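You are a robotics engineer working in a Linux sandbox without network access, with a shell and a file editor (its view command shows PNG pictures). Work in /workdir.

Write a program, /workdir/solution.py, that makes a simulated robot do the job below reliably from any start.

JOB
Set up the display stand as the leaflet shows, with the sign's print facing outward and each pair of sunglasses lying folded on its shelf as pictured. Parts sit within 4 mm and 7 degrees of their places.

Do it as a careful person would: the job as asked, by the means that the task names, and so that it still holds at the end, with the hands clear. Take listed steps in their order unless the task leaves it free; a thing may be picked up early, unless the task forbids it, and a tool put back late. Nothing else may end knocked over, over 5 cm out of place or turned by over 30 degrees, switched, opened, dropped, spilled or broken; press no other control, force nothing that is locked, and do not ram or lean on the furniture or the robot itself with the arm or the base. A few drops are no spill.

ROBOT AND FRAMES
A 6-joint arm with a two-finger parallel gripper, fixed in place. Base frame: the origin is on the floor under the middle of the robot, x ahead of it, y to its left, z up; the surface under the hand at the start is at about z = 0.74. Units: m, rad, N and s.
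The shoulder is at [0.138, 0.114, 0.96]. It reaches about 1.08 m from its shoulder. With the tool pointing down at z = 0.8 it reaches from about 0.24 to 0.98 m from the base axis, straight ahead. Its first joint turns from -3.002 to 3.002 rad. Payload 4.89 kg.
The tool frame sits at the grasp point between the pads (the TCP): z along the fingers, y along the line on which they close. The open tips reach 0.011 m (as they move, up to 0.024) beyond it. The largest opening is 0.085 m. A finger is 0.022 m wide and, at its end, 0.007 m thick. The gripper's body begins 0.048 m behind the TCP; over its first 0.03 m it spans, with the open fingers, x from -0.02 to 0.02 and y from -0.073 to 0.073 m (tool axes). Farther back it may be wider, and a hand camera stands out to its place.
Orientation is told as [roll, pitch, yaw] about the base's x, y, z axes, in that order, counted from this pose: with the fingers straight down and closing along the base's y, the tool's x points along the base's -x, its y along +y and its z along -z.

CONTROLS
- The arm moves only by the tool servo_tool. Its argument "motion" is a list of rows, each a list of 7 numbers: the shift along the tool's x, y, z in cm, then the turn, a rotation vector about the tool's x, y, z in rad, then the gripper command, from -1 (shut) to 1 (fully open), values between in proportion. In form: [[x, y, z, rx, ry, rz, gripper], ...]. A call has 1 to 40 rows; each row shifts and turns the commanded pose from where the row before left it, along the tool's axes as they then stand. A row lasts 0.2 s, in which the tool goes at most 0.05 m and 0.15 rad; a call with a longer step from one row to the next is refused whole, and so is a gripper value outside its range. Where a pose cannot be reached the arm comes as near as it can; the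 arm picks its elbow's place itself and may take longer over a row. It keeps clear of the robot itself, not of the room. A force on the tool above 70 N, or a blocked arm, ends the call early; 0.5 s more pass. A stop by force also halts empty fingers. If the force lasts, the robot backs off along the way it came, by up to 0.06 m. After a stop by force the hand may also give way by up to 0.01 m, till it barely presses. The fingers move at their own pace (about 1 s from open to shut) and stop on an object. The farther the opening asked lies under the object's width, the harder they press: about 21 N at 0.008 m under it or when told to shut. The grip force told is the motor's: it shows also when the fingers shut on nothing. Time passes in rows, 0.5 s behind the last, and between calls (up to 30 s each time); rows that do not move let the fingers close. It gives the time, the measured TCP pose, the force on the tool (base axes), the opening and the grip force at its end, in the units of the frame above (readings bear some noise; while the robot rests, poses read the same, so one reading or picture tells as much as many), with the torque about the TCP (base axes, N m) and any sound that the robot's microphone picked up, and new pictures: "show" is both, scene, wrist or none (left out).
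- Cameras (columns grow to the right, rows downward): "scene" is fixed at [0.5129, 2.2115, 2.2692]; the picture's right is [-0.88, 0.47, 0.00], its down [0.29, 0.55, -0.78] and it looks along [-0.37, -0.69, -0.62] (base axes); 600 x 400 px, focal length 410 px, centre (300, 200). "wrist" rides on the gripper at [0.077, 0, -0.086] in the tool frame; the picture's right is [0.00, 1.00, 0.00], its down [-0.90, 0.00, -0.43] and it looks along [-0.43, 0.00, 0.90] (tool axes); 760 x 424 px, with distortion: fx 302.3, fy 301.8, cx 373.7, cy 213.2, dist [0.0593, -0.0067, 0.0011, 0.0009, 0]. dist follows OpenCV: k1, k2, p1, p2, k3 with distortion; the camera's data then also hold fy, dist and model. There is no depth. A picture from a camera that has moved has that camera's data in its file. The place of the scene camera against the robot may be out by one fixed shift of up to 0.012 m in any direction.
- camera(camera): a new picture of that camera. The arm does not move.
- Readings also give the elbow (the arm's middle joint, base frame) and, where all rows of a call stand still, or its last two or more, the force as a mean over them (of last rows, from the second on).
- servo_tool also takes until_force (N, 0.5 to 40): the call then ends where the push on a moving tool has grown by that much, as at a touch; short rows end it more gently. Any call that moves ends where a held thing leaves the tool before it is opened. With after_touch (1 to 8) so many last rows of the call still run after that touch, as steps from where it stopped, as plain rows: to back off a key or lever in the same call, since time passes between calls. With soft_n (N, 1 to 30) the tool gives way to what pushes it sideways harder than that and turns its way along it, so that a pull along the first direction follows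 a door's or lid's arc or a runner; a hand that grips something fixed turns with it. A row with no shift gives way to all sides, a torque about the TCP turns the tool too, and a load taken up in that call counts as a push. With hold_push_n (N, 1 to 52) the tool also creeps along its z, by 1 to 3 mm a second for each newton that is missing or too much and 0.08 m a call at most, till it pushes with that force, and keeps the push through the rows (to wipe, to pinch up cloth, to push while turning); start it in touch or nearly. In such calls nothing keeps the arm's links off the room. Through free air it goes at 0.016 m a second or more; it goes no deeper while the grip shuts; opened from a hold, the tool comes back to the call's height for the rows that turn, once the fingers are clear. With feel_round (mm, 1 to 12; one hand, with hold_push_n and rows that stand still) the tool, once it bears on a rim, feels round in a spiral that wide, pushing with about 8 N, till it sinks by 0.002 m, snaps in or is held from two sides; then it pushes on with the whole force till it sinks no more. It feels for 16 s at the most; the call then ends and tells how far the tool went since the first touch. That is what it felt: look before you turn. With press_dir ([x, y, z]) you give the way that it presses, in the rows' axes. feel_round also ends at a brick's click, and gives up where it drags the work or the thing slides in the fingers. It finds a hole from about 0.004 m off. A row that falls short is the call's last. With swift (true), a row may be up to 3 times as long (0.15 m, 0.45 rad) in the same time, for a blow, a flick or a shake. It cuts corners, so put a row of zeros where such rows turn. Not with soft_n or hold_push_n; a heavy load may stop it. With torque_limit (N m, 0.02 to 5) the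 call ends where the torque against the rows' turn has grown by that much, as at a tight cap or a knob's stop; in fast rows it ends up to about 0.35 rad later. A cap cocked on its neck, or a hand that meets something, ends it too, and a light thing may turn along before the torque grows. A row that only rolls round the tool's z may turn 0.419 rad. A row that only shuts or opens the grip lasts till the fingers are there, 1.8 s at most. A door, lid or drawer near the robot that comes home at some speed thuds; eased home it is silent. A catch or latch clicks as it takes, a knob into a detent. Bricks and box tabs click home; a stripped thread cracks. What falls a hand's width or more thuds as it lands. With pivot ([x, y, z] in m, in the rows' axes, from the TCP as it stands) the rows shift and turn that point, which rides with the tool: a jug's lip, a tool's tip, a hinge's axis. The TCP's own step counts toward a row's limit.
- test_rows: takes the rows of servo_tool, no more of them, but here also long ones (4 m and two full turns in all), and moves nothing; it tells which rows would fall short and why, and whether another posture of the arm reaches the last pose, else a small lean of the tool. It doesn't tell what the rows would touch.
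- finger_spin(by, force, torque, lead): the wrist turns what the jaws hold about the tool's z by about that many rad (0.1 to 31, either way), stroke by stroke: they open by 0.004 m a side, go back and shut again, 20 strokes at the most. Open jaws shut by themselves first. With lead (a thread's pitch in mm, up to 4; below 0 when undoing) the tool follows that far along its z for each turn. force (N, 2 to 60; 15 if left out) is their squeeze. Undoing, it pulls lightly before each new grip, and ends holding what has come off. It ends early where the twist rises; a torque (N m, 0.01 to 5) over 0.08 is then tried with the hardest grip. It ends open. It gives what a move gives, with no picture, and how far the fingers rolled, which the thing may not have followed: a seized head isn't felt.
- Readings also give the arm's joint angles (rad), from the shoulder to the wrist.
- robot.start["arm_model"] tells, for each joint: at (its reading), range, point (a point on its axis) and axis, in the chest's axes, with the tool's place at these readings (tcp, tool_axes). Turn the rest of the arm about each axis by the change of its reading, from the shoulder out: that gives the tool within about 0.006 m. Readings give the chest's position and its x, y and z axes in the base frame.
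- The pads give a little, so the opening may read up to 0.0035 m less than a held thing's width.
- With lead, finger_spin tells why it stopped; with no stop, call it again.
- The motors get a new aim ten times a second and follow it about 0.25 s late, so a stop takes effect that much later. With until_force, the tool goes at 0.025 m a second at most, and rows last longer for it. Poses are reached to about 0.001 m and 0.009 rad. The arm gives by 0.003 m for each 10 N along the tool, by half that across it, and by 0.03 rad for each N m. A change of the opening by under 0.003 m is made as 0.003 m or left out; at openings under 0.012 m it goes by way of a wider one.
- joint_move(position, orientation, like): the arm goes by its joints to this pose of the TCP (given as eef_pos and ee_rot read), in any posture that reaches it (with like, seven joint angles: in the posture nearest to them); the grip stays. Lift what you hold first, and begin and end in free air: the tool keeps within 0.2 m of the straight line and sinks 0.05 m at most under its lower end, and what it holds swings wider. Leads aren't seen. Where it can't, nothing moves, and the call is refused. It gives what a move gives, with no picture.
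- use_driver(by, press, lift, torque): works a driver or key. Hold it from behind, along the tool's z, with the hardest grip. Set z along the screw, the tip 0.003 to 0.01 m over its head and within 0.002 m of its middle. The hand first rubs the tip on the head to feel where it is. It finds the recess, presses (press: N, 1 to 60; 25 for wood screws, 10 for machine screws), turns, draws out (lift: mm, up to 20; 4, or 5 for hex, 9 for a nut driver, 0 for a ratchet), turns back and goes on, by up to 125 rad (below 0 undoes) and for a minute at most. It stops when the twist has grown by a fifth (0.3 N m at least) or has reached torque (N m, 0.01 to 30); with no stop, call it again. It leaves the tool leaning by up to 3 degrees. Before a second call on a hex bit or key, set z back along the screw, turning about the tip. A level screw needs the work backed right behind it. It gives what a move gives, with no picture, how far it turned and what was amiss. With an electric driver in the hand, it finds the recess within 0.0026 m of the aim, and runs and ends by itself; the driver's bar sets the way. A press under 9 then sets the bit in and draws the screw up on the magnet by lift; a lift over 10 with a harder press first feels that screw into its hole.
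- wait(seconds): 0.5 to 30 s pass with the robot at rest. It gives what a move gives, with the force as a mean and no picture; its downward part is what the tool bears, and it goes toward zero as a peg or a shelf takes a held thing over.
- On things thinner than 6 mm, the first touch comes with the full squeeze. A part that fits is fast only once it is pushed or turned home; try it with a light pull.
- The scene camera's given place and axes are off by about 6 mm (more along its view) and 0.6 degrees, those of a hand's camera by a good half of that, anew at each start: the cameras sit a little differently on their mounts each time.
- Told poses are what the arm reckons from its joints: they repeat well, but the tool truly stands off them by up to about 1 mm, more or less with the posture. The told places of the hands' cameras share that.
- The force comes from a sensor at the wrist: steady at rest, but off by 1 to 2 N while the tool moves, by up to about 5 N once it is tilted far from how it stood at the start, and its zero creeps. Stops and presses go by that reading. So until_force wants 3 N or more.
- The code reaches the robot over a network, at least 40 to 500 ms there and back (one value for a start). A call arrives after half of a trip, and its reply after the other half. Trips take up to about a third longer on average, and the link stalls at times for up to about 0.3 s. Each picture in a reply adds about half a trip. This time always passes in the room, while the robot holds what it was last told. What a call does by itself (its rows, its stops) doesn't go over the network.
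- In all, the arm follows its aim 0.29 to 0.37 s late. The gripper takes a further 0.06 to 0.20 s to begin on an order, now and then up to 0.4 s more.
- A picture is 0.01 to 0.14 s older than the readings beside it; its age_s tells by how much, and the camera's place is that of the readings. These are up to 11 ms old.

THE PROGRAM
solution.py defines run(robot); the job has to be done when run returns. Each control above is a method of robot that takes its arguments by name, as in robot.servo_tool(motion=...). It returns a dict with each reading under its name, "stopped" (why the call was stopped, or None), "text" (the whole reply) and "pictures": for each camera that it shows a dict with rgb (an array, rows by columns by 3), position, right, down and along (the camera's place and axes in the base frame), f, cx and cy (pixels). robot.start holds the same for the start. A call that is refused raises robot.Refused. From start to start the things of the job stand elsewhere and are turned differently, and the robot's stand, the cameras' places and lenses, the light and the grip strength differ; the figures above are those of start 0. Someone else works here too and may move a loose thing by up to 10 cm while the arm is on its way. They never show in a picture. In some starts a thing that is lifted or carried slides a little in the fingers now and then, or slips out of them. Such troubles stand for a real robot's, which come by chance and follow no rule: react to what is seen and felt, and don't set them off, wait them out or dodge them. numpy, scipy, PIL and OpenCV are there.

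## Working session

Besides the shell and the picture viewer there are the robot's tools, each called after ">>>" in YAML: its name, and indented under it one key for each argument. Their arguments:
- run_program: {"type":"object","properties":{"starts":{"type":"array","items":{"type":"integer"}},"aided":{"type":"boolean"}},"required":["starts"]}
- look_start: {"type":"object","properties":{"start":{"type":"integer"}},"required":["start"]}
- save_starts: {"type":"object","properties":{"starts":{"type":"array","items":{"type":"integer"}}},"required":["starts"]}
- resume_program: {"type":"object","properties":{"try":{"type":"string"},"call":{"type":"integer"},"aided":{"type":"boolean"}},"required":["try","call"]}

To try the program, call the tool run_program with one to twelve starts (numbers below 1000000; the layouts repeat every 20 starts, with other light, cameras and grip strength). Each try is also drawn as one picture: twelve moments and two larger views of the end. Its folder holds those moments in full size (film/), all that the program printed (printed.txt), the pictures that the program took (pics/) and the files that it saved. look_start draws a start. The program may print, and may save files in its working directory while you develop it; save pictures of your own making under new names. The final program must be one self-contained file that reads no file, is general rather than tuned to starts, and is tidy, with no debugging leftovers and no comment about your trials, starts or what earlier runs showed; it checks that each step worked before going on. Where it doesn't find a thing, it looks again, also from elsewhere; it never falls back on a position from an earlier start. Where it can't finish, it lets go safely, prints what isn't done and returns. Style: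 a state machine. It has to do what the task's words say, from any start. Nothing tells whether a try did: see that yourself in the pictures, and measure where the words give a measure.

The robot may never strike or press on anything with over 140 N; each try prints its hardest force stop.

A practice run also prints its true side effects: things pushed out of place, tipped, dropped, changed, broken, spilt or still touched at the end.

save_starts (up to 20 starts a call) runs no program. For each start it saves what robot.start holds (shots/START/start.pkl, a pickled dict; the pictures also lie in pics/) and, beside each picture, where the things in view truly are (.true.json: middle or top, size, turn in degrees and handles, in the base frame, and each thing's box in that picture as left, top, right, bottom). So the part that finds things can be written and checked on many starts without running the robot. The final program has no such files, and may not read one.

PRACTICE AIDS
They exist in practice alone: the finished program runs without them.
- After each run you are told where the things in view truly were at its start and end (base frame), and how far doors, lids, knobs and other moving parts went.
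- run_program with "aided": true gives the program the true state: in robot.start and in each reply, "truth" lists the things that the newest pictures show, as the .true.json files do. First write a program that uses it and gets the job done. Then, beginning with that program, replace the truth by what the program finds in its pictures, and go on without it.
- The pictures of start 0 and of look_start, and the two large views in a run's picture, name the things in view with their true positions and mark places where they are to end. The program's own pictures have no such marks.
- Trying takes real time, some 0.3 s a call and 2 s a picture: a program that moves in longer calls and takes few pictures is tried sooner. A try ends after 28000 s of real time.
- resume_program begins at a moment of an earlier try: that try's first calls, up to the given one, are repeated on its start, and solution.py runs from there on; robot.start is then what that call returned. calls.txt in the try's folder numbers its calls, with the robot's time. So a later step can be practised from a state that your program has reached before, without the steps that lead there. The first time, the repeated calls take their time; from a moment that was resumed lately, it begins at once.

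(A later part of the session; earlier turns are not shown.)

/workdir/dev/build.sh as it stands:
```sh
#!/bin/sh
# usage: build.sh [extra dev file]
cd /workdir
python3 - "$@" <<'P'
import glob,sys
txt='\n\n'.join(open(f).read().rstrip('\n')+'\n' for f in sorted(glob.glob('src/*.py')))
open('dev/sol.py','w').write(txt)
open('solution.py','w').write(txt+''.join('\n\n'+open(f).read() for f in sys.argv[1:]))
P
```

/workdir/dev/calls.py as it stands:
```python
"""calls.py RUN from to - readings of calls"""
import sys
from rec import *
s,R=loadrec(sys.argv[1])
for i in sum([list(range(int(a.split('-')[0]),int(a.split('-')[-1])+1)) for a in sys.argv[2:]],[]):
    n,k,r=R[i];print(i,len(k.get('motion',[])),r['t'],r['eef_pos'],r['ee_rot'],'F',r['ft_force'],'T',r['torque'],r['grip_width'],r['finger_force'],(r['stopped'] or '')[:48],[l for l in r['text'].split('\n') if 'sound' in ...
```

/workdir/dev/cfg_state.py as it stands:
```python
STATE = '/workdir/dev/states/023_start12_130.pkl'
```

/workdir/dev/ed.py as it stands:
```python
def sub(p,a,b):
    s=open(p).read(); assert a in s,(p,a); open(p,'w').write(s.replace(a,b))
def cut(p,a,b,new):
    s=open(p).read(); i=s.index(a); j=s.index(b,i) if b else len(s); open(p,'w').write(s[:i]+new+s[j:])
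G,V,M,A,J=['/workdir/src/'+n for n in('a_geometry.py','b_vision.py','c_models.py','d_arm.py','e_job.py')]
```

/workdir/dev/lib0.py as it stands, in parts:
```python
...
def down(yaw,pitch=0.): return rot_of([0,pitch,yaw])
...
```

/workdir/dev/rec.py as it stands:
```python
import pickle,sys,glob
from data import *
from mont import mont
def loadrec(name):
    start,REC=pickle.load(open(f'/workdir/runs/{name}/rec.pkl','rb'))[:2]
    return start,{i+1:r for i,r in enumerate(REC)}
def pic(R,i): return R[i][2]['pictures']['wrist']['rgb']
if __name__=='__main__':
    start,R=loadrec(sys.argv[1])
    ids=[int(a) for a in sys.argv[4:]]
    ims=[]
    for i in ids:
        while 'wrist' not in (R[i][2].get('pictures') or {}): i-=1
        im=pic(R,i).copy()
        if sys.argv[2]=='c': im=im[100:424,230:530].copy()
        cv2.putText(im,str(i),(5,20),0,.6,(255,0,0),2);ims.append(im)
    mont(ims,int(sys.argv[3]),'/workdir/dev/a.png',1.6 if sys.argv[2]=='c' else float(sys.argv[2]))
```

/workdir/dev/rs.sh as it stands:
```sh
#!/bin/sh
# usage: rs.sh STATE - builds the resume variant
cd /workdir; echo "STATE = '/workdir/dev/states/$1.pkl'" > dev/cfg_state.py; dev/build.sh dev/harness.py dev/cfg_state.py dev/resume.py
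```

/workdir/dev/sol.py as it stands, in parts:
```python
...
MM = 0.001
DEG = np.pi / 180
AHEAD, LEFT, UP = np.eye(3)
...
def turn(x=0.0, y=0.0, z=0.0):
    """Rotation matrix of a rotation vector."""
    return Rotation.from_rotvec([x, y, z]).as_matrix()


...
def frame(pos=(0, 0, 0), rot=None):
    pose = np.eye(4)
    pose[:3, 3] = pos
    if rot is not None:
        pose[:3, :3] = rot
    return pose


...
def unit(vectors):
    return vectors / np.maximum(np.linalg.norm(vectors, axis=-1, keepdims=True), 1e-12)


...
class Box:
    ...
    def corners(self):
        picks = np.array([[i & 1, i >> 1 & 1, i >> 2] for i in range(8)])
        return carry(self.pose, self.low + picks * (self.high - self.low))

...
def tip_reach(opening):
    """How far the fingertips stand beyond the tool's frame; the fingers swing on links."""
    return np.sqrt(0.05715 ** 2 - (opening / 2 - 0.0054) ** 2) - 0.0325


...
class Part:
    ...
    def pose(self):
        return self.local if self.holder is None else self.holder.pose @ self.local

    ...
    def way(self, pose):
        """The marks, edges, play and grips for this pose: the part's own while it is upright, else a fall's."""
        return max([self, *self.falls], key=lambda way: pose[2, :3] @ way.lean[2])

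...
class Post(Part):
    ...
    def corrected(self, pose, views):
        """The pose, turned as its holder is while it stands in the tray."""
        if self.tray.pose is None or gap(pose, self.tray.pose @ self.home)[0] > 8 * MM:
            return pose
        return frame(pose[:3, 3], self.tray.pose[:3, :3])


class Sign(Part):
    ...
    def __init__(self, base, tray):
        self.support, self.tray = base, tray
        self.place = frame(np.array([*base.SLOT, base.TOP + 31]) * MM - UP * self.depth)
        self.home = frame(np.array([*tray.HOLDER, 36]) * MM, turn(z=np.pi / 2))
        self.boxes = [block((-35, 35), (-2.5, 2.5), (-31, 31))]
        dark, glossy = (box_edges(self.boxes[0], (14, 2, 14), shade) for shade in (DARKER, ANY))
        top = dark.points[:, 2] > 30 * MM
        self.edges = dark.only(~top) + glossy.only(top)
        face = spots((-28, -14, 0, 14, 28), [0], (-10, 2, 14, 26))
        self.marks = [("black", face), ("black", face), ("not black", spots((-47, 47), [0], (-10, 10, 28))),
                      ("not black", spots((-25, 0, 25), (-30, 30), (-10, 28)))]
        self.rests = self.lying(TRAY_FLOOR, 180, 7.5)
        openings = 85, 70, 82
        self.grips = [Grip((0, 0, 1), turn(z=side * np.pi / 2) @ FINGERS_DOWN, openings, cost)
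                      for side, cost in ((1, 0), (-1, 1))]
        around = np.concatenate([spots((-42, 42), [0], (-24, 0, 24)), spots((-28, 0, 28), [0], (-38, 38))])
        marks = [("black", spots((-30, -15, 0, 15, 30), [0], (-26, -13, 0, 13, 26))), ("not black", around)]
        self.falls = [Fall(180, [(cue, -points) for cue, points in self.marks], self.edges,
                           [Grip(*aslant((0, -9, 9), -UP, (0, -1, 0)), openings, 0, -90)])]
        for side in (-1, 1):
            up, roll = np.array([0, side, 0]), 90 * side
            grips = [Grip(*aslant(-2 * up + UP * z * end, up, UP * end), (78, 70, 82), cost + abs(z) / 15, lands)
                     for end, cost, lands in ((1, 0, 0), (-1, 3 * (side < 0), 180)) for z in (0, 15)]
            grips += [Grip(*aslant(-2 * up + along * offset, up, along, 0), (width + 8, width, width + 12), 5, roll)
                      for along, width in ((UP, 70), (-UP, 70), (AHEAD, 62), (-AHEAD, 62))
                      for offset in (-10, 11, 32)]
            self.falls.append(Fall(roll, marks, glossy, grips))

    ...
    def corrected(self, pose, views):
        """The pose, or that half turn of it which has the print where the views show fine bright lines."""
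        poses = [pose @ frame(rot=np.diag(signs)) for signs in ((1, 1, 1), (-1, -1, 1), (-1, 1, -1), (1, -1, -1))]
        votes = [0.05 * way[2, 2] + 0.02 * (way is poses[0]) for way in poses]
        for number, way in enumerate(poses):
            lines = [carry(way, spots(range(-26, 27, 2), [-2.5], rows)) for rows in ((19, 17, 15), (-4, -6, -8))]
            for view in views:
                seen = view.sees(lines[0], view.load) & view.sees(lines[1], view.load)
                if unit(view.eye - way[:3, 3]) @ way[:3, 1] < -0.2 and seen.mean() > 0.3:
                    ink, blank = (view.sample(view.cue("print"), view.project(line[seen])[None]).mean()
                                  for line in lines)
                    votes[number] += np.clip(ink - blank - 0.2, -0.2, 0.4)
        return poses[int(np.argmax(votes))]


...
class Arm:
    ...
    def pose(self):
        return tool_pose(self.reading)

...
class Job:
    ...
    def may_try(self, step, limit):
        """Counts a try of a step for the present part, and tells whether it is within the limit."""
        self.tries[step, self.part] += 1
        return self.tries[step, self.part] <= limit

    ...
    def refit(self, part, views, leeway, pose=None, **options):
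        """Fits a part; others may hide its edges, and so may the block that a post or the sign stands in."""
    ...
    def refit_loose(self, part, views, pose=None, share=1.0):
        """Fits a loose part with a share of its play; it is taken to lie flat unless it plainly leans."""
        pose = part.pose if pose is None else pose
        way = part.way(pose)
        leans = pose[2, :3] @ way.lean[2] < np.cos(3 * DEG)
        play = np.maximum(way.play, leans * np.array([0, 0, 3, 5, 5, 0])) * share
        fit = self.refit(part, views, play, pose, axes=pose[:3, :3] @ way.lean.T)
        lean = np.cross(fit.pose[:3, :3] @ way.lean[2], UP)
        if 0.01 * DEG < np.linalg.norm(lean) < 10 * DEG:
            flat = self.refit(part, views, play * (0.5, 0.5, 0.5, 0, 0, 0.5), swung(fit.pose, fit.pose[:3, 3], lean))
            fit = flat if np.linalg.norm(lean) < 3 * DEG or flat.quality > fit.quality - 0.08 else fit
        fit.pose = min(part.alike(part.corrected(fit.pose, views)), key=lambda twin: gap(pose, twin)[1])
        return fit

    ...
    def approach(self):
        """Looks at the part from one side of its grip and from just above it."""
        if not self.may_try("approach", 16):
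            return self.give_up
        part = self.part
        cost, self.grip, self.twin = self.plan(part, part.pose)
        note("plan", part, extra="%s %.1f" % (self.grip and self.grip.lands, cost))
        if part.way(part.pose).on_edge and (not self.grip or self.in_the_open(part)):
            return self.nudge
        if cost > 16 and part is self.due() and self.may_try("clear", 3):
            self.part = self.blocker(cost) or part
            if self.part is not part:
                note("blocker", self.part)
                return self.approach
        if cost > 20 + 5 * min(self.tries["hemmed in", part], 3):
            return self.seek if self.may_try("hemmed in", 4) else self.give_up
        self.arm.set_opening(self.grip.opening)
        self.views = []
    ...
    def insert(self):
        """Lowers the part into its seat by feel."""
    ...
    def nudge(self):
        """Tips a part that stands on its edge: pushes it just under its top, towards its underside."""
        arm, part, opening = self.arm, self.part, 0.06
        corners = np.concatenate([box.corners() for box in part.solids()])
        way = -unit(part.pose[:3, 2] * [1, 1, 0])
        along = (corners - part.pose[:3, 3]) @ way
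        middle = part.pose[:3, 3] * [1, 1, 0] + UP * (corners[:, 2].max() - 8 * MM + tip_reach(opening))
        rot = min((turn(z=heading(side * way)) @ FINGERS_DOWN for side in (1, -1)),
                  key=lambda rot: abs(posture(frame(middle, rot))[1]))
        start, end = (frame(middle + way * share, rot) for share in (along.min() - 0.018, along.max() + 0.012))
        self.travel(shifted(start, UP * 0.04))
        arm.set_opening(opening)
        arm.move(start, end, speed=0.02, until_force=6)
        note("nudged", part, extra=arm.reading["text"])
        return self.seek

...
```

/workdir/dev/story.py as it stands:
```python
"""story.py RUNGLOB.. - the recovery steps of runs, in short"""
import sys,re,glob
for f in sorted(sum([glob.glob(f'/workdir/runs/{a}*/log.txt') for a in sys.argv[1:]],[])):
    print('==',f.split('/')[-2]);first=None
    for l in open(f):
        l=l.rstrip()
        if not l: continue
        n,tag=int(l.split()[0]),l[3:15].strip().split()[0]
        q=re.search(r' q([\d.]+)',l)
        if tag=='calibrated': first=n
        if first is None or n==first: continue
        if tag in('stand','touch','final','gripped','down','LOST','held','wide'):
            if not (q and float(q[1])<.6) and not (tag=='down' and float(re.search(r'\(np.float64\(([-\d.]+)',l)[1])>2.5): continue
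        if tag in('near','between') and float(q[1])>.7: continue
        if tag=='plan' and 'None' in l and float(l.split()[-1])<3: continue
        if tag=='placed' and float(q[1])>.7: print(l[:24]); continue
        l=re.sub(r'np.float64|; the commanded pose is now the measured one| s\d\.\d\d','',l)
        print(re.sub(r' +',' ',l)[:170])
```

View /workdir/dev/a.png

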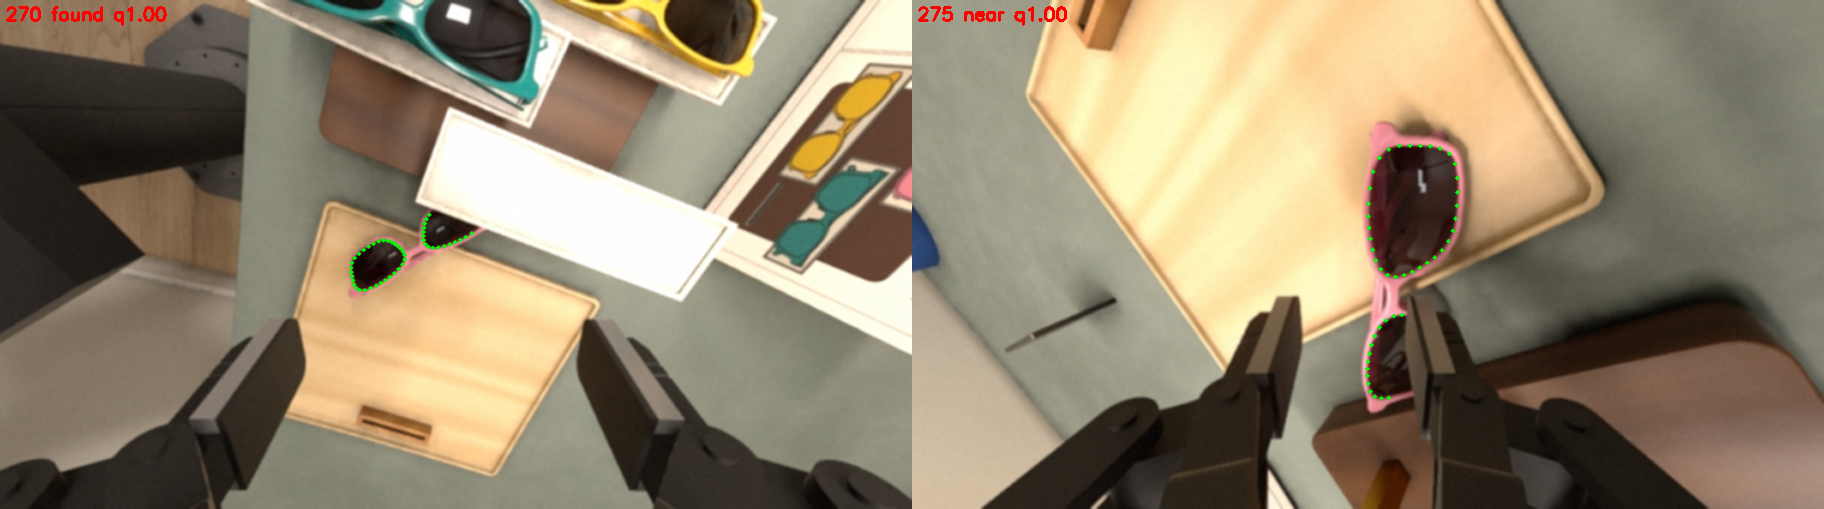

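```bash
cd /workdir && python3 - <<'P'
import sys; sys.path.insert(0,'dev')
from ed import *
sub(M,"votes = [0.05 * way[2, 2] + 0.02 * (way is poses[0]) for way in poses]","votes = [0.005 * way[2, 2] + 0.05 * (way is poses[0]) for way in poses]")
sub(M,'''        """The pose, turned as its holder is while it stands in the tray."""
''','''        """The pose, turned as its holder is while it stands in the tray, or as the pads will roll it while it lies."""
        if self.way(pose) is not self:
            across = unit(np.cross(UP, pose[:3, 2]))
            return frame(pose[:3, 3], np.stack([across, np.cross(pose[:3, 2], across), pose[:3, 2]], 1))
''')
sub(J,"""        fit = self.refit(part, views, play, pose, axes=pose[:3, :3] @ way.lean.T)
""","""        rolls = (0, -30, 30) if part in self.posts and way is not part else (0,)
        fit = max((self.refit(part, views, play, pose @ frame(rot=turn(z=roll * DEG)), axes=pose[:3, :3] @ way.lean.T)
                   for roll in rolls), key=lambda fit: fit.quality)
""")
sub(J,'''        """Tips a part that stands on its edge: pushes it just under its top, towards its underside."""''',
'''        """Tips a part that stands on its edge: pushes its top towards its underside, and follows it down."""''')
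sub(J,"UP * (corners[:, 2].max() - 8 * MM + tip_reach(opening))","UP * (corners[:, 2].max() + tip_reach(opening))")
sub(J,"""        start, end = (frame(middle + way * share, rot) for share in (along.min() - 0.018, along.max() + 0.012))
""","""        start = frame(middle + way * (along.min() - 0.018) - UP * 5 * MM, rot)
        end = frame(middle + way * (along.max() + 0.018) - UP * 0.018, rot)
""")
sub(J,'self.may_try("clear", 3)','self.may_try("clear", 4)')
P
dev/rs.sh 036_start47_265
```

```text
(no output)
```

>>> resume_program:
  try: "036_start47"
  call: 265
  aided: true

```text
start 47: the program ran to its end; ended at 730 s after 41 calls; force stops 0; side effects: none; picture: runs/037_start47/film.png
truly, at the start (base frame, m): walnut display base middle [0.466, -0.358, 0.754], turned -55.0 degrees; short brass post middle [0.702, -0.042, 0.77], turned -135.0 degrees; white display shelf middle [0.614, -0.13, 0.756], turned -135.0 degrees; yellow sunglasses middle [0.337, -0.658, 0.763], turned -141.0 degrees; medium brass post middle [0.761, -0.1, 0.787], turned -135.0 degrees; white display shelf middle [0.672, -0.189, 0.756], turned -135.0 degrees; teal sunglasses middle [0.286, -0.594, 0.765], turned -141.0 degrees; tall brass post middle [0.819, -0.159, 0.805], turned -135.0 degrees; white display shelf middle [0.731, -0.247, 0.756], turned -135.0 degrees; pink sunglasses middle [0.234, -0.528, 0.763], turned -141.0 degrees; black name sign middle [0.191, -0.67, 0.776], turned 129.0 degrees; post tray middle [0.693, -0.168, 0.751], turned -135.0 degrees
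truly, at the end (base frame, m): walnut display base middle [0.466, -0.358, 0.754], turned -55.0 degrees; white display shelf middle [0.393, -0.342, 0.794], turned 125.0 degrees; yellow sunglasses middle [0.389, -0.346, 0.82], turned -55.0 degrees; white display shelf middle [0.502, -0.402, 0.829], turned -54.0 degrees; teal sunglasses middle [0.498, -0.404, 0.857], turned -55.0 degrees; tall brass post middle [0.481, -0.279, 0.808], turned -145.0 degrees; white display shelf middle [0.481, -0.279, 0.864], turned 125.0 degrees; pink sunglasses middle [0.478, -0.284, 0.89], turned -55.0 degrees; pink sunglasses inner arm middle [0.485, -0.275, 0.879], turned to -0.0 degrees (shut 0.0, open 86.0); pink sunglasses outer arm middle [0.488, -0.281, 0.875], turned to 0.7 degrees (shut 0.0, open 86.0); teal sunglasses inner arm middle [0.502, -0.393, 0.844], turned to -0.0 degrees (shut 0.0, open 86.0); yellow sunglasses inner arm middle [0.396, -0.337, 0.809], turned to -0.0 degrees (shut 0.0, open 86.0); yellow sunglasses outer arm middle [0.399, -0.343, 0.805], turned to 0.7 degrees (shut 0.0, open 86.0); teal sunglasses outer arm middle [0.511, -0.405, 0.84], turned to -0.0 degrees (shut 0.0, open 86.0); post tray middle [0.693, -0.168, 0.751], turned -135.0 degrees
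truly, parts that move: pink sunglasses outer arm turns from 0 (shut) to 86 (open) degrees: 0.8 at the start, 0.2 to 1.1 on the way, 0.7 at the end; pink sunglasses inner arm turns from 0 (shut) to 86 (open) degrees: 0 at the start, 0 to 0.1 on the way, -0 at the end; yellow sunglasses inner arm turns from 0 (shut) to 86 (open) degrees: -0 at the start, -0 to -0 on the way, -0 at the end; teal sunglasses inner arm turns from 0 (shut) to 86 (open) degrees: -0 at the start, -0 to -0 on the way, -0 at the end; yellow sunglasses outer arm turns from 0 (shut) to 86 (open) degrees: 0.7 at the start, 0.7 to 0.7 on the way, 0.7 at the end; teal sunglasses outer arm turns from 0 (shut) to 86 (open) degrees: -0 at the start, -0 to -0 on the way, -0 at the end
```

```bash
cd /workdir && python3 dev/story.py 037; dev/rs.sh 036_start39_128
```

```text
== 037_start47
 10 found pink sung q0.94 at [0.8091 0.0744 0.7605] yaw -15.3 E[ 0. -0.5 0.4] -0 t83 merit 0.79 slant 84
 10 plan pink sung -88 6.0
 13 nudged pink sung
 23 found pink sung q1.00 at [0.7945 0.0166 0.7568] yaw -14.8 E[ 0.3 0.7 -1.2] 0 t1 merit 0.91 slant 0
 41 placed     pink sung
```

>>> resume_program:
  try: "036_start39"
  call: 128
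  aided: true

```text
start 39: the program ran to its end; ended at 619 s after 141 calls; force stops 0; side effects: none; picture: runs/038_start39/film.png
truly, at the start (base frame, m): walnut display base middle [0.512, -0.242, 0.754], turned 128.0 degrees; white display shelf middle [0.672, 0.006, 0.756], turned -138.0 degrees; yellow sunglasses middle [0.404, -0.484, 0.763], turned -141.0 degrees; medium brass post middle [0.82, 0.028, 0.787], turned -138.0 degrees; white display shelf middle [0.711, -0.081, 0.756], turned 32.0 degrees; teal sunglasses middle [0.353, -0.419, 0.765], turned -142.0 degrees; tall brass post middle [0.876, -0.034, 0.805], turned -138.0 degrees; white display shelf middle [0.783, -0.118, 0.756], turned -138.0 degrees; pink sunglasses middle [0.301, -0.354, 0.763], turned -141.0 degrees; black name sign middle [0.258, -0.495, 0.776], turned 128.0 degrees; pink sunglasses inner arm middle [0.31, -0.36, 0.752], turned to -0.0 degrees (shut 0.0, open 86.0); teal sunglasses inner arm middle [0.365, -0.422, 0.752], turned to -0.0 degrees (shut 0.0, open 86.0); teal sunglasses outer arm middle [0.353, -0.432, 0.748], turned to -0.0 degrees (shut 0.0, open 86.0); sample tray middle [0.33, -0.438, 0.749], turned -142.0 degrees; yellow sunglasses inner arm middle [0.413, -0.49, 0.752], turned to -0.0 degrees (shut 0.0, open 86.0); yellow sunglasses outer arm middle [0.408, -0.493, 0.748], turned to 0.7 degrees (shut 0.0, open 86.0)
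truly, at the end (base frame, m): walnut display base middle [0.513, -0.241, 0.754], turned 128.0 degrees; short brass post middle [0.587, -0.253, 0.773], turned -142.0 degrees; white display shelf middle [0.672, 0.006, 0.756], turned -138.0 degrees; medium brass post middle [0.475, -0.199, 0.79], turned -142.0 degrees; white display shelf middle [0.711, -0.081, 0.756], turned 32.0 degrees; teal sunglasses middle [0.353, -0.419, 0.765], turned -142.0 degrees; white display shelf middle [0.783, -0.118, 0.756], turned -138.0 degrees; pink sunglasses middle [0.301, -0.354, 0.763], turned -141.0 degrees; black name sign middle [0.521, -0.151, 0.779], turned 128.0 degrees; post tray middle [0.75, -0.036, 0.751], turned -138.0 degrees; pink sunglasses outer arm middle [0.305, -0.363, 0.748], turned to 0.7 degrees (shut 0.0, open 86.0); teal sunglasses inner arm middle [0.365, -0.422, 0.752], turned to -0.0 degrees (shut 0.0, open 86.0); teal sunglasses outer arm middle [0.353, -0.432, 0.748], turned to -0.0 degrees (shut 0.0, open 86.0); sample tray middle [0.33, -0.438, 0.749], turned -142.0 degrees; display leaflet middle [0.821, -0.398, 0.873], turned -144.0 degrees
truly, parts that move: pink sunglasses inner arm turns from 0 (shut) to 86 (open) degrees: -0 at the start, -0 to -0 on the way, -0 at the end; teal sunglasses inner arm turns from 0 (shut) to 86 (open) degrees: -0 at the start, -0 to -0 on the way, -0 at the end; teal sunglasses outer arm turns from 0 (shut) to 86 (open) degrees: -0 at the start, -0 to -0 on the way, -0 at the end; yellow sunglasses inner arm turns from 0 (shut) to 86 (open) degrees: -0 at the start, -0 to -0 on the way, -0 at the end; yellow sunglasses outer arm turns from 0 (shut) to 86 (open) degrees: 0.7 at the start, 0.7 to 0.7 on the way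, 0.7 at the end; pink sunglasses outer arm turns from 0 (shut) to 86 (open) degrees: 0.7 at the start, 0.7 to 0.7 on the way, 0.7 at the end
```

```bash
cd /workdir && python3 dev/story.py 038; dev/rs.sh 036_start45_156
```

```text
== 038_start39
 10 found sign q0.87 at [ 0.5 -0.6378 0.7704] yaw 119.6 merit 0.74 slant 180
 10 plan sign -90 0.2
 19 landing sign (array([ 0.5 , -0.638, 0.742]), -90, 1)
 21 landed sign ((2.5), [0.2, -1.0, 0.2])
 33 found sign q0.97 at [ 0.4998 -0.6392 0.7407] yaw -40.4 E[ 0.6 1.3 -1. ] -0 t90 merit 0.74 slant 90
 33 plan sign 180 5.9
 39 bumped sign
 40 plan sign 180 34.0
 50 found sign q0.89 at [ 0.4996 -0.6386 0.7421] yaw -40.3 E[ 0.1 -0.1 -0.7] -0 t90 merit 0.67 slant 90
 50 plan sign 180 5.1
 60 landing sign (array([ 0.5 , -0.638, 0.771]), 180, 1)
 62 landed sign ((0.3), [0.4, -1.0, -0.2])
 74 found sign q0.88 at [ 0.4993 -0.638 0.7708] yaw 119.9 merit 0.75 slant 180
 74 plan sign -90 0.2
 83 landing sign (array([ 0.42 , -0.702, 0.742]), -90, 1)
 85 landed sign ((2.8), [-0.8, -0.3, 1.4])
 97 found sign q0.92 at [ 0.4222 -0.7012 0.7418] yaw 80.2 E[-0.3 0.2 0.7] 0 t90 merit 0.73 slant 90
 97 plan sign 0 2.5
107 landing sign (array([ 0.42 , -0.702, 0.771]), 0, 1)
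109 landed sign ((-0.4), [1.1, 0.0, 0.4])
121 found sign q0.98 at [ 0.4196 -0.7006 0.7711] yaw -160.4 E[0.6 0.4 0.1] -0 t0 merit 0.80 slant 0
141 placed     sign     
```

>>> resume_program:
  try: "036_start45"
  call: 156
  aided: true

```text
start 45: the program ran to its end; ended at 570 s after 81 calls; force stops 0; side effects: none; picture: runs/039_start45/film.png
truly, at the start (base frame, m): walnut display base middle [0.491, -0.245, 0.754], turned -67.0 degrees; short brass post middle [0.694, 0.091, 0.77], turned -135.0 degrees; white display shelf middle [0.605, 0.003, 0.756], turned -135.0 degrees; yellow sunglasses middle [0.34, -0.492, 0.763], turned -145.0 degrees; medium brass post middle [0.752, 0.032, 0.787], turned -135.0 degrees; white display shelf middle [0.689, -0.044, 0.756], turned -129.0 degrees; teal sunglasses middle [0.294, -0.423, 0.765], turned -146.0 degrees; tall brass post middle [0.811, -0.026, 0.805], turned -135.0 degrees; white display shelf middle [0.723, -0.115, 0.756], turned -135.0 degrees; pink sunglasses middle [0.246, -0.354, 0.763], turned -145.0 degrees; black name sign middle [0.193, -0.492, 0.776], turned 124.0 degrees; display leaflet middle [0.721, -0.434, 0.873], turned -133.0 degrees
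truly, at the end (base frame, m): walnut display base middle [0.491, -0.245, 0.754], turned -67.0 degrees; short brass post middle [0.424, -0.212, 0.773], turned -157.0 degrees; white display shelf middle [0.606, 0.003, 0.756], turned -135.0 degrees; yellow sunglasses middle [0.34, -0.492, 0.763], turned -145.0 degrees; white display shelf middle [0.688, -0.048, 0.76], turned -136.0 degrees; teal sunglasses middle [0.294, -0.423, 0.765], turned -146.0 degrees; tall brass post middle [0.523, -0.171, 0.808], turned 112.0 degrees; white display shelf middle [0.416, -0.658, 0.751], turned 101.0 degrees; pink sunglasses middle [0.246, -0.354, 0.763], turned -145.0 degrees; black name sign middle [0.193, -0.492, 0.776], turned 124.0 degrees; post tray middle [0.685, -0.035, 0.751], turned -135.0 degrees; display leaflet middle [0.721, -0.434, 0.873], turned -133.0 degrees; teal sunglasses inner arm middle [0.306, -0.428, 0.752], turned to -0.0 degrees (shut 0.0, open 86.0); pink sunglasses outer arm middle [0.249, -0.364, 0.748], turned to 0.7 degrees (shut 0.0, open 86.0); teal sunglasses outer arm middle [0.293, -0.436, 0.748], turned to -0.0 degrees (shut 0.0, open 86.0); yellow sunglasses inner arm middle [0.348, -0.498, 0.752], turned to -0.0 degrees (shut 0.0, open 86.0)
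truly, parts that move: yellow sunglasses inner arm turns from 0 (shut) to 86 (open) degrees: -0 at the start, -0 to -0 on the way, -0 at the end; yellow sunglasses outer arm turns from 0 (shut) to 86 (open) degrees: 0.7 at the start, 0.7 to 0.7 on the way, 0.7 at the end; teal sunglasses outer arm turns from 0 (shut) to 86 (open) degrees: -0 at the start, -0 to -0 on the way, -0 at the end; teal sunglasses inner arm turns from 0 (shut) to 86 (open) degrees: -0 at the start, -0 to -0 on the way, -0 at the end; pink sunglasses outer arm turns from 0 (shut) to 86 (open) degrees: 0.7 at the start, 0.7 to 0.7 on the way, 0.7 at the end; pink sunglasses inner arm turns from 0 (shut) to 86 (open) degrees: -0 at the start, -0 to -0 on the way, -0 at the end
```

```bash
cd /workdir && python3 dev/story.py 039
```

```text
== 039_start45
 10 found sh-medium q0.92 at [ 0.6883 -0.0483 0.7592] yaw 44.1 E[ 0.1 -0.9 -0.3] 0 t47 merit 0.79 slant 45
 10 found tall post q0.75 at [ 0.664 -0.1277 0.7563] yaw 141.8 E[-0.5 1.3 -0.6] 6 t87 merit 0.51 slant 92
 10 plan tall post 180 36.8
 10 blocker sh-tall p
 10 plan sh-tall p None 17.9
 20 landing sh-tall p (array([ 0.415, -0.657, 0.751]), None, 1)
 22 landed sh-tall p ((-0.6), [0.6, 0.4, 0.5])
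 34 found sh-tall p q0.94 at [ 0.4151 -0.6579 0.7533] yaw 100.6 E[0.3 0.9 2.3] -0 t0 merit 0.84 slant 0
 34 plan tall post 180 1.3
 39 near tall post q0.69 d[-0.2 0.7 -1.3] r[ 0.7 -0.5 -0.3] E[-0.3 0.2 -0.4] 7 t87
 41 between tall post q0.62 d[-0.1 0. -0.3] r[ 0.4 -0.3 -0.4] E[-0.2 -0.1 -0.4] 6 t87
 45 landing tall post (array([0.799, 0.207, 0.8 ]), 180, 1)
 47 landed tall post ((0.1), [-0.3, 0.9, -1.0])
 59 found tall post q0.94 at [0.7986 0.2069 0.7998] yaw 11.2 E[-0.4 -0. -0.2] 2 t0 merit 0.84 slant 0
 81 placed     tall post
```

```bash
cd /workdir; sed -n '/^ 33/,/^ 40/p' runs/038_start39/log.txt | cut -c1-200;  sed -n '/^ 50/,/^ 60/p' runs/038_start39/log.txt | cut -c1-200; python3 dev/calls.py 038_start39 37-40 | cut -c1-250; python3 dev/calls.py 038_start39 54-58 | cut -c1-250
```

```text
 33 found      sign     q0.97 s1.00 at [ 0.4998 -0.6392  0.7407] yaw -40.4 E[ 0.6  1.3 -1. ] -0 t90 merit 0.74 slant 90
 33 plan       sign     180 5.9
 36 near       sign     q0.80 s0.69 d[-2.9 -0.1 -1. ] r[-0.   0.   0.3] E[-1.5  2.3 -2.9] -0 t90 
 38 near       sign     q0.78 s1.00 d[ 1.6  1.7 -6.6] r[-0.   0.  -0.1] E[-1.5  8.9 -0.6] -0 t90 
 39 bumped     sign     
 40 plan       sign     180 34.0
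 50 found      sign     q0.89 s1.00 at [ 0.4996 -0.6386  0.7421] yaw -40.3 E[ 0.1 -0.1 -0.7] -0 t90 merit 0.67 slant 90
 50 plan       sign     180 5.1
 53 near       sign     q1.00 s0.74 d[-0.4 -0.1  0.8] r[-0.  -0.  -0.3] E[-0.1 -0.9 -1. ] -1 t90 
 55 near       sign     q0.82 s1.00 d[ 0.6  0.4 -1.2] r[-0.  -0.  -0.6] E[ 0.1  0.3 -0.3] -1 t90 
 57 between    sign     q0.82 s1.00 d[-0.  -0.1  0. ] r[0.  0.  0.1] E[ 0.1  0.3 -0.3] -1 t90 
 58 gripped    sign     (0.07, 37.3, [-0.4, -2.2, 1.8])
 60 landing    sign     (array([ 0.5  , -0.638,  0.771]), 180, 1)
37 2 371.5 [0.4945, -0.6423, 0.7713] [0.0, 0.878, -2.275] F [-0.2, -1.9, -1.4] T [0.3, -0.09, 0.14] 0.0781 0.1  []
38 1 372.4 [0.4944, -0.6424, 0.7712] [-0.002, 0.876, -2.275] F [0.0, -1.5, -0.7] T [0.23, -0.03, 0.14] 0.0781 0.0  []
39 6 374.6 [0.4951, -0.6416, 0.7571] [0.0, 0.876, -2.275] F [-0.3, -1.1, 0.4] T [0.17, -0.01, 0.14] 0.0781 0.1 stopped in row 6: the force on the tool changed  []
40 6 376.6 [0.4955, -0.6416, 0.8072] [0.0, 0.876, -2.275] F [0.0, -1.7, -1.4] T [0.3, -0.08, 0.13] 0.0781 0.0  []
54 6 415.4 [0.496, -0.6426, 0.7747] [-0.003, 0.873, -2.278] F [-0.1, -1.7, -0.7] T [0.25, -0.03, 0.13] 0.0781 0.0  []
55 1 416.3 [0.4959, -0.6426, 0.7749] [-0.003, 0.873, -2.278] F [-0.2, -1.8, -0.6] T [0.25, -0.02, 0.14] 0.0781 0.0  []
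56 5 418.3 [0.4958, -0.6425, 0.7582] [-0.003, 0.873, -2.286] F [-0.2, -1.1, -0.5] T [0.16, -0.01, 0.08] 0.0781 0.1  []
57 1 419.2 [0.4958, -0.6425, 0.7584] [-0.003, 0.873, -2.286] F [-0.1, -1.3, -0.6] T [0.19, -0.01, 0.11] 0.0781 0.1  []
58 1 421.4 [0.4956, -0.643, 0.7591] [-0.002, 0.871, -2.293] F [-0.4, -2.2, 1.8] T [0.29, -0.1, 0.12] 0.07 37.3  []
```

```bash
cd /workdir && python3 - <<'P'
import sys; sys.path.insert(0,'dev')
from ed import *
sub(M,"(-1, 3 * (side < 0), 180)","(-1, 8 * (side < 0), 180)")
P
cat > dev/cfg.py <<'P'
SEED = 3
CHANCE = dict(Post=0.35, Sign=0.4, Shelf=0.35, Glasses=0.4)
SHARE = (0.1, 0.95)
CAP = dict(seek=9, approach=12, survey=1)
P
dev/build.sh dev/harness.py dev/cfg.py dev/drop.py
```

```text
(no output)
```

>>> run_program:
  starts: [40,41,42,43,48,49]
  aided: true

```text
start 40: the program ran to its end; ended at 759 s after 288 calls; force stops 0; side effects: none; picture: runs/040_start40/film.png
truly, at the start (base frame, m): walnut display base middle [0.514, -0.316, 0.754], turned 52.0 degrees; white display shelf middle [0.645, -0.09, 0.756], turned -136.0 degrees; yellow sunglasses middle [0.394, -0.578, 0.763], turned -131.0 degrees; medium brass post middle [0.793, -0.064, 0.787], turned -136.0 degrees; white display shelf middle [0.702, -0.15, 0.756], turned -136.0 degrees; teal sunglasses middle [0.332, -0.523, 0.765], turned -131.0 degrees; tall brass post middle [0.85, -0.124, 0.805], turned -136.0 degrees; white display shelf middle [0.76, -0.211, 0.756], turned -136.0 degrees; pink sunglasses middle [0.269, -0.468, 0.763], turned -131.0 degrees; black name sign middle [0.252, -0.615, 0.776], turned 139.0 degrees; pink sunglasses outer arm middle [0.274, -0.477, 0.748], turned to 0.7 degrees (shut 0.0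, open 86.0); teal sunglasses inner arm middle [0.345, -0.524, 0.752], turned to -0.0 degrees (shut 0.0, open 86.0); post tray middle [0.724, -0.13, 0.751], turned -136.0 degrees; teal sunglasses outer arm middle [0.334, -0.535, 0.748], turned to -0.0 degrees (shut 0.0, open 86.0); sample tray middle [0.312, -0.546, 0.749], turned -131.0 degrees; yellow sunglasses inner arm middle [0.404, -0.582, 0.752], turned to -0.0 degrees (shut 0.0, open 86.0)
truly, at the end (base frame, m): walnut display base middle [0.513, -0.315, 0.754], turned 52.0 degrees; white display shelf middle [0.545, -0.268, 0.829], turned 52.0 degrees; yellow sunglasses middle [0.522, -0.393, 0.82], turned 52.0 degrees; white display shelf middle [0.518, -0.39, 0.794], turned 52.0 degrees; teal sunglasses middle [0.549, -0.27, 0.857], turned 52.0 degrees; tall brass post middle [0.716, -0.182, 0.751], turned -50.0 degrees; white display shelf middle [0.76, -0.211, 0.756], turned -136.0 degrees; pink sunglasses middle [0.269, -0.468, 0.763], turned -131.0 degrees; black name sign middle [0.602, -0.301, 0.779], turned 52.0 degrees; teal sunglasses inner arm middle [0.537, -0.27, 0.844], turned to -0.0 degrees (shut 0.0, open 86.0); teal sunglasses outer arm middle [0.547, -0.258, 0.84], turned to -0.0 degrees (shut 0.0, open 86.0); yellow sunglasses inner arm middle [0.512, -0.389, 0.809], turned to -0.0 degrees (shut 0.0, open 86.0); yellow sunglasses outer arm middle [0.516, -0.385, 0.805], turned to 0.7 degrees (shut 0.0, open 86.0); post tray middle [0.724, -0.13, 0.751], turned -136.0 degrees; display leaflet middle [0.755, -0.533, 0.873], turned -132.0 degrees; pink sunglasses inner arm middle [0.279, -0.472, 0.752], turned to -0.0 degrees (shut 0.0, open 86.0)
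truly, parts that move: pink sunglasses outer arm turns from 0 (shut) to 86 (open) degrees: 0.7 at the start, 0.7 to 0.7 on the way, 0.7 at the end; teal sunglasses inner arm turns from 0 (shut) to 86 (open) degrees: -0 at the start, -0 to -0 on the way, -0 at the end; teal sunglasses outer arm turns from 0 (shut) to 86 (open) degrees: -0 at the start, -0 to 0.3 on the way, -0 at the end; yellow sunglasses inner arm turns from 0 (shut) to 86 (open) degrees: -0 at the start, -0 to 0.1 on the way, -0 at the end; yellow sunglasses outer arm turns from 0 (shut) to 86 (open) degrees: 0.7 at the start, 0.5 to 1.2 on the way, 0.7 at the end; pink sunglasses inner arm turns from 0 (shut) to 86 (open) degrees: -0 at the start, -0 to -0 on the way, -0 at the end

start 41: the program ran to its end; ended at 1206 s after 499 calls; force stops 0; side effects: none; picture: runs/040_start41/film.png
truly, at the start (base frame, m): walnut display base middle [0.521, -0.223, 0.754], turned 126.0 degrees; short brass post middle [0.734, 0.069, 0.77], turned -134.0 degrees; white display shelf middle [0.647, -0.02, 0.756], turned -134.0 degrees; yellow sunglasses middle [0.363, -0.536, 0.763], turned -145.0 degrees; medium brass post middle [0.794, 0.012, 0.787], turned -134.0 degrees; white display shelf middle [0.707, -0.078, 0.756], turned -134.0 degrees; teal sunglasses middle [0.317, -0.469, 0.765], turned -145.0 degrees; tall brass post middle [0.853, -0.046, 0.805], turned -134.0 degrees; white display shelf middle [0.766, -0.136, 0.756], turned -134.0 degrees; pink sunglasses middle [0.269, -0.4, 0.763], turned -145.0 degrees; black name sign middle [0.216, -0.538, 0.776], turned 125.0 degrees; post tray middle [0.727, -0.057, 0.751], turned -134.0 degrees
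truly, at the end (base frame, m): 
truly, parts that move: teal sunglasses inner arm turns from 0 (shut) to 86 (open) degrees: -0 at the start, -0 to -0 on the way, -0 at the end; teal sunglasses outer arm turns from 0 (shut) to 86 (open) degrees: -0 at the start, -0 to -0 on the way, -0 at the end; yellow sunglasses outer arm turns from 0 (shut) to 86 (open) degrees: 0.7 at the start, 0.7 to 0.7 on the way, 0.7 at the end; pink sunglasses outer arm turns from 0 (shut) to 86 (open) degrees: 0.7 at the start, 0.7 to 0.7 on the way, 0.7 at the end; pink sunglasses inner arm turns from 0 (shut) to 86 (open) degrees: -0 at the start, -0 to -0 on the way, -0 at the end; yellow sunglasses inner arm turns from 0 (shut) to 86 (open) degrees: -0 at the start, -0 to -0 on the way, -0 at the end

start 42: the program ran to its end; ended at 1242 s after 542 calls; force stops 0; side effects: none; picture: runs/040_start42/film.png
truly, at the start (base frame, m): walnut display base middle [0.503, -0.185, 0.754], turned 14.0 degrees; short brass post middle [0.729, 0.127, 0.77], turned -135.0 degrees; white display shelf middle [0.631, 0.042, 0.756], turned -157.0 degrees; yellow sunglasses middle [0.376, -0.458, 0.763], turned -134.0 degrees; medium brass post middle [0.788, 0.068, 0.787], turned -135.0 degrees; white display shelf middle [0.699, -0.021, 0.756], turned -135.0 degrees; teal sunglasses middle [0.318, -0.4, 0.765], turned -134.0 degrees; tall brass post middle [0.846, 0.009, 0.805], turned -135.0 degrees; white display shelf middle [0.758, -0.079, 0.756], turned -135.0 degrees; pink sunglasses middle [0.258, -0.342, 0.763], turned -134.0 degrees; black name sign middle [0.233, -0.487, 0.776], turned 136.0 degrees; yellow sunglasses inner arm middle [0.386, -0.462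, 0.752], turned to -0.0 degrees (shut 0.0, open 86.0); teal sunglasses inner arm middle [0.33, -0.402, 0.752], turned to -0.0 degrees (shut 0.0, open 86.0); teal sunglasses outer arm middle [0.319, -0.412, 0.748], turned to -0.0 degrees (shut 0.0, open 86.0); sample tray middle [0.297, -0.421, 0.749], turned -134.0 degrees; pink sunglasses inner arm middle [0.267, -0.346, 0.752], turned to -0.0 degrees (shut 0.0, open 86.0)
truly, at the end (base frame, m): walnut display base middle [0.503, -0.184, 0.754], turned 14.0 degrees; white display shelf middle [0.412, -0.677, 0.751], turned 100.0 degrees; yellow sunglasses middle [0.376, -0.458, 0.763], turned -134.0 degrees; white display shelf middle [0.557, -0.166, 0.829], turned -166.0 degrees; teal sunglasses middle [0.557, -0.171, 0.857], turned 14.0 degrees; white display shelf middle [0.435, -0.142, 0.864], turned -165.0 degrees; pink sunglasses middle [0.437, -0.147, 0.89], turned 14.0 degrees; black name sign middle [0.583, -0.228, 0.779], turned 14.0 degrees; pink sunglasses inner arm middle [0.432, -0.138, 0.879], turned to -0.0 degrees (shut 0.0, open 86.0); pink sunglasses outer arm middle [0.438, -0.137, 0.875], turned to 0.7 degrees (shut 0.0, open 86.0); teal sunglasses inner arm middle [0.548, -0.163, 0.844], turned to -0.0 degrees (shut 0.0, open 86.0); teal sunglasses outer arm middle [0.563, -0.159, 0.84], turned to -0.0 degrees (shut 0.0, open 86.0); post tray middle [0.72, 0.001, 0.751], turned -135.0 degrees; display leaflet middle [0.698, -0.418, 0.873], turned -144.0 degrees
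truly, parts that move: yellow sunglasses inner arm turns from 0 (shut) to 86 (open) degrees: -0 at the start, -0 to -0 on the way, -0 at the end; teal sunglasses inner arm turns from 0 (shut) to 86 (open) degrees: -0 at the start, -0 to 0.3 on the way, -0 at the end; teal sunglasses outer arm turns from 0 (shut) to 86 (open) degrees: -0 at the start, -0 to 0.3 on the way, -0 at the end; pink sunglasses inner arm turns from 0 (shut) to 86 (open) degrees: -0 at the start, -0 to 0.1 on the way, -0 at the end; pink sunglasses outer arm turns from 0 (shut) to 86 (open) degrees: 0.7 at the start, 0.2 to 1.1 on the way, 0.7 at the end; yellow sunglasses outer arm turns from 0 (shut) to 86 (open) degrees: 0.7 at the start, 0.7 to 0.7 on the way, 0.7 at the end

start 43: the program ran to its end; ended at 924 s after 373 calls; force stops 0; side effects: none; picture: runs/040_start43/film.png
truly, at the start (base frame, m): walnut display base middle [0.447, 0.128, 0.754], turned -119.0 degrees; white display shelf middle [0.375, 0.407, 0.756], turned -96.0 degrees; yellow sunglasses middle [0.534, -0.155, 0.763], turned -98.0 degrees; medium brass post middle [0.472, 0.523, 0.787], turned -96.0 degrees; white display shelf middle [0.458, 0.398, 0.756], turned -96.0 degrees; teal sunglasses middle [0.453, -0.143, 0.765], turned -98.0 degrees; tall brass post middle [0.554, 0.513, 0.805], turned -96.0 degrees; white display shelf middle [0.54, 0.389, 0.756], turned -96.0 degrees; pink sunglasses middle [0.37, -0.131, 0.763], turned -98.0 degrees; black name sign middle [0.435, -0.264, 0.776], turned 172.0 degrees; display leaflet middle [0.749, 0.071, 0.873], turned -97.0 degrees; teal sunglasses inner arm middle [0.464, -0.137, 0.752], turned to -0.0 degrees (shut 0.0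, open 86.0); yellow sunglasses outer arm middle [0.543, -0.159, 0.748], turned to 0.7 degrees (shut 0.0, open 86.0); teal sunglasses outer arm middle [0.461, -0.152, 0.748], turned to -0.0 degrees (shut 0.0, open 86.0)
truly, at the end (base frame, m): walnut display base middle [0.447, 0.128, 0.754], turned -119.0 degrees; short brass post middle [0.444, 0.141, 0.774], turned -100.0 degrees; white display shelf middle [0.375, 0.407, 0.756], turned -96.0 degrees; yellow sunglasses middle [0.546, -0.155, 0.763], turned -99.0 degrees; medium brass post middle [0.436, 0.156, 0.784], turned 177.0 degrees; white display shelf middle [0.525, 0.148, 0.864], turned -119.0 degrees; teal sunglasses middle [0.452, -0.142, 0.765], turned -102.0 degrees; tall brass post middle [0.525, 0.148, 0.808], turned -119.0 degrees; white display shelf middle [0.54, 0.389, 0.756], turned -96.0 degrees; pink sunglasses middle [0.384, -0.121, 0.765], turned -75.0 degrees; black name sign middle [0.361, 0.101, 0.779], turned -119.0 degrees; display leaflet middle [0.749, 0.071, 0.873], turned -97.0 degrees; post tray middle [0.461, 0.428, 0.751], turned -96.0 degrees; teal sunglasses outer arm middle [0.46, -0.151, 0.748], turned to -0.0 degrees (shut 0.0, open 86.0)
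truly, parts that move: teal sunglasses inner arm turns from 0 (shut) to 86 (open) degrees: -0 at the start, -0 to -0 on the way, -0 at the end; yellow sunglasses outer arm turns from 0 (shut) to 86 (open) degrees: 0.7 at the start, 0.5 to 0.7 on the way, 0.7 at the end; teal sunglasses outer arm turns from 0 (shut) to 86 (open) degrees: -0 at the start, -0 to -0 on the way, -0 at the end; pink sunglasses inner arm turns from 0 (shut) to 86 (open) degrees: -0 at the start, -0 to 0.3 on the way, 0.3 at the end; pink sunglasses outer arm turns from 0 (shut) to 86 (open) degrees: 0.7 at the start, 0.7 to 2.3 on the way, 2.3 at the end; yellow sunglasses inner arm turns from 0 (shut) to 86 (open) degrees: -0 at the start, -0 to -0 on the way, -0 at the end

start 48: the program ran to its end; ended at 640 s after 304 calls; force stops 0; side effects: none; picture: runs/040_start48/film.png
truly, at the start (base frame, m): walnut display base middle [0.425, -0.319, 0.754], turned 52.0 degrees; short brass post middle [0.675, -0.014, 0.77], turned -140.0 degrees; white display shelf middle [0.58, -0.095, 0.756], turned -140.0 degrees; medium brass post middle [0.729, -0.077, 0.787], turned -140.0 degrees; white display shelf middle [0.595, -0.175, 0.756], turned -134.0 degrees; teal sunglasses middle [0.24, -0.537, 0.765], turned -134.0 degrees; tall brass post middle [0.783, -0.14, 0.805], turned -140.0 degrees; white display shelf middle [0.688, -0.221, 0.756], turned -140.0 degrees; pink sunglasses middle [0.18, -0.478, 0.763], turned -134.0 degrees; black name sign middle [0.154, -0.624, 0.776], turned 136.0 degrees; post tray middle [0.657, -0.138, 0.751], turned -140.0 degrees
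truly, at the end (base frame, m): walnut display base middle [0.425, -0.318, 0.754], turned 52.0 degrees; white display shelf middle [0.345, -0.327, 0.864], turned 52.0 degrees; yellow sunglasses middle [0.434, -0.396, 0.82], turned 52.0 degrees; white display shelf middle [0.456, -0.271, 0.829], turned 52.0 degrees; teal sunglasses middle [0.46, -0.273, 0.857], turned 52.0 degrees; white display shelf middle [0.43, -0.393, 0.794], turned 52.0 degrees; pink sunglasses middle [0.349, -0.329, 0.89], turned 53.0 degrees; black name sign middle [0.514, -0.304, 0.779], turned 52.0 degrees; teal sunglasses inner arm middle [0.447, -0.273, 0.844], turned to -0.0 degrees (shut 0.0, open 86.0); pink sunglasses inner arm middle [0.339, -0.325, 0.879], turned to -0.0 degrees (shut 0.0, open 86.0); teal sunglasses outer arm middle [0.457, -0.261, 0.84], turned to -0.0 degrees (shut 0.0, open 86.0); yellow sunglasses inner arm middle [0.424, -0.392, 0.809], turned to -0.0 degrees (shut 0.0, open 86.0); yellow sunglasses outer arm middle [0.428, -0.388, 0.805], turned to 0.7 degrees (shut 0.0, open 86.0); post tray middle [0.657, -0.138, 0.751], turned -140.0 degrees; display leaflet middle [0.636, -0.593, 0.873], turned -133.0 degrees
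truly, parts that move: teal sunglasses outer arm turns from 0 (shut) to 86 (open) degrees: -0 at the start, -0 to 0.5 on the way, -0 at the end; teal sunglasses inner arm turns from 0 (shut) to 86 (open) degrees: -0 at the start, -0 to 0.4 on the way, -0 at the end; pink sunglasses inner arm turns from 0 (shut) to 86 (open) degrees: -0 at the start, -0 to 0.1 on the way, -0 at the end; yellow sunglasses outer arm turns from 0 (shut) to 86 (open) degrees: 0.7 at the start, 0.3 to 1.1 on the way, 0.7 at the end; pink sunglasses outer arm turns from 0 (shut) to 86 (open) degrees: 0.7 at the start, 0.1 to 1.1 on the way, 0.7 at the end; yellow sunglasses inner arm turns from 0 (shut) to 86 (open) degrees: -0 at the start, -0 to 0.1 on the way, -0 at the end

start 49: the program ran to its end; ended at 1062 s after 469 calls; force stops 0; side effects: none; picture: runs/040_start49/film.png
truly, at the start (base frame, m): walnut display base middle [0.49, -0.245, 0.754], turned -79.0 degrees; short brass post middle [0.688, 0.088, 0.77], turned -136.0 degrees; white display shelf middle [0.599, 0.001, 0.756], turned -136.0 degrees; yellow sunglasses middle [0.346, -0.479, 0.763], turned -137.0 degrees; medium brass post middle [0.747, 0.029, 0.787], turned -136.0 degrees; white display shelf middle [0.657, -0.058, 0.756], turned -136.0 degrees; teal sunglasses middle [0.291, -0.418, 0.765], turned -138.0 degrees; tall brass post middle [0.805, -0.03, 0.805], turned -136.0 degrees; white display shelf middle [0.715, -0.118, 0.756], turned -136.0 degrees; pink sunglasses middle [0.234, -0.357, 0.763], turned -137.0 degrees; black name sign middle [0.2, -0.501, 0.776], turned 132.0 degrees; pink sunglasses inner arm middle [0.243, -0.362, 0.752], turned to -0.0 degrees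 (shut 0.0, open 86.0); teal sunglasses inner arm middle [0.303, -0.421, 0.752], turned to -0.0 degrees (shut 0.0, open 86.0); teal sunglasses outer arm middle [0.291, -0.431, 0.748], turned to -0.0 degrees (shut 0.0, open 86.0); sample tray middle [0.268, -0.438, 0.749], turned -138.0 degrees; yellow sunglasses inner arm middle [0.355, -0.484, 0.752], turned to -0.0 degrees (shut 0.0, open 86.0)
truly, at the end (base frame, m): walnut display base middle [0.49, -0.245, 0.754], turned -79.0 degrees; white display shelf middle [0.537, -0.179, 0.864], turned 100.0 degrees; yellow sunglasses middle [0.425, -0.2, 0.82], turned -80.0 degrees; medium brass post middle [0.654, -0.129, 0.754], turned -54.0 degrees; white display shelf middle [0.657, -0.075, 0.76], turned -136.0 degrees; teal sunglasses middle [0.278, -0.423, 0.765], turned -131.0 degrees; white display shelf middle [0.43, -0.199, 0.794], turned 101.0 degrees; pink sunglasses middle [0.532, -0.181, 0.89], turned -80.0 degrees; black name sign middle [0.441, -0.321, 0.779], turned -79.0 degrees; pink sunglasses inner arm middle [0.542, -0.176, 0.879], turned to -0.0 degrees (shut 0.0, open 86.0); pink sunglasses outer arm middle [0.542, -0.182, 0.875], turned to 0.6 degrees (shut 0.0, open 86.0); yellow sunglasses inner arm middle [0.434, -0.195, 0.809], turned to -0.0 degrees (shut 0.0, open 86.0); yellow sunglasses outer arm middle [0.435, -0.201, 0.805], turned to 0.7 degrees (shut 0.0, open 86.0); display leaflet middle [0.706, -0.451, 0.873], turned -126.0 degrees; post tray middle [0.679, -0.037, 0.751], turned -136.0 degrees; teal sunglasses inner arm middle [0.291, -0.424, 0.752], turned to -0.0 degrees (shut 0.0, open 86.0)
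truly, parts that move: pink sunglasses inner arm turns from 0 (shut) to 86 (open) degrees: -0 at the start, -0 to 0.1 on the way, -0 at the end; teal sunglasses inner arm turns from 0 (shut) to 86 (open) degrees: -0 at the start, -0 to -0 on the way, -0 at the end; teal sunglasses outer arm turns from 0 (shut) to 86 (open) degrees: -0 at the start, -0 to -0 on the way, -0 at the end; yellow sunglasses inner arm turns from 0 (shut) to 86 (open) degrees: -0 at the start, -0 to -0 on the way, -0 at the end; pink sunglasses outer arm turns from 0 (shut) to 86 (open) degrees: 0.7 at the start, -0 to 1 on the way, 0.6 at the end; yellow sunglasses outer arm turns from 0 (shut) to 86 (open) degrees: 0.7 at the start, 0.6 to 1 on the way, 0.7 at the end
```

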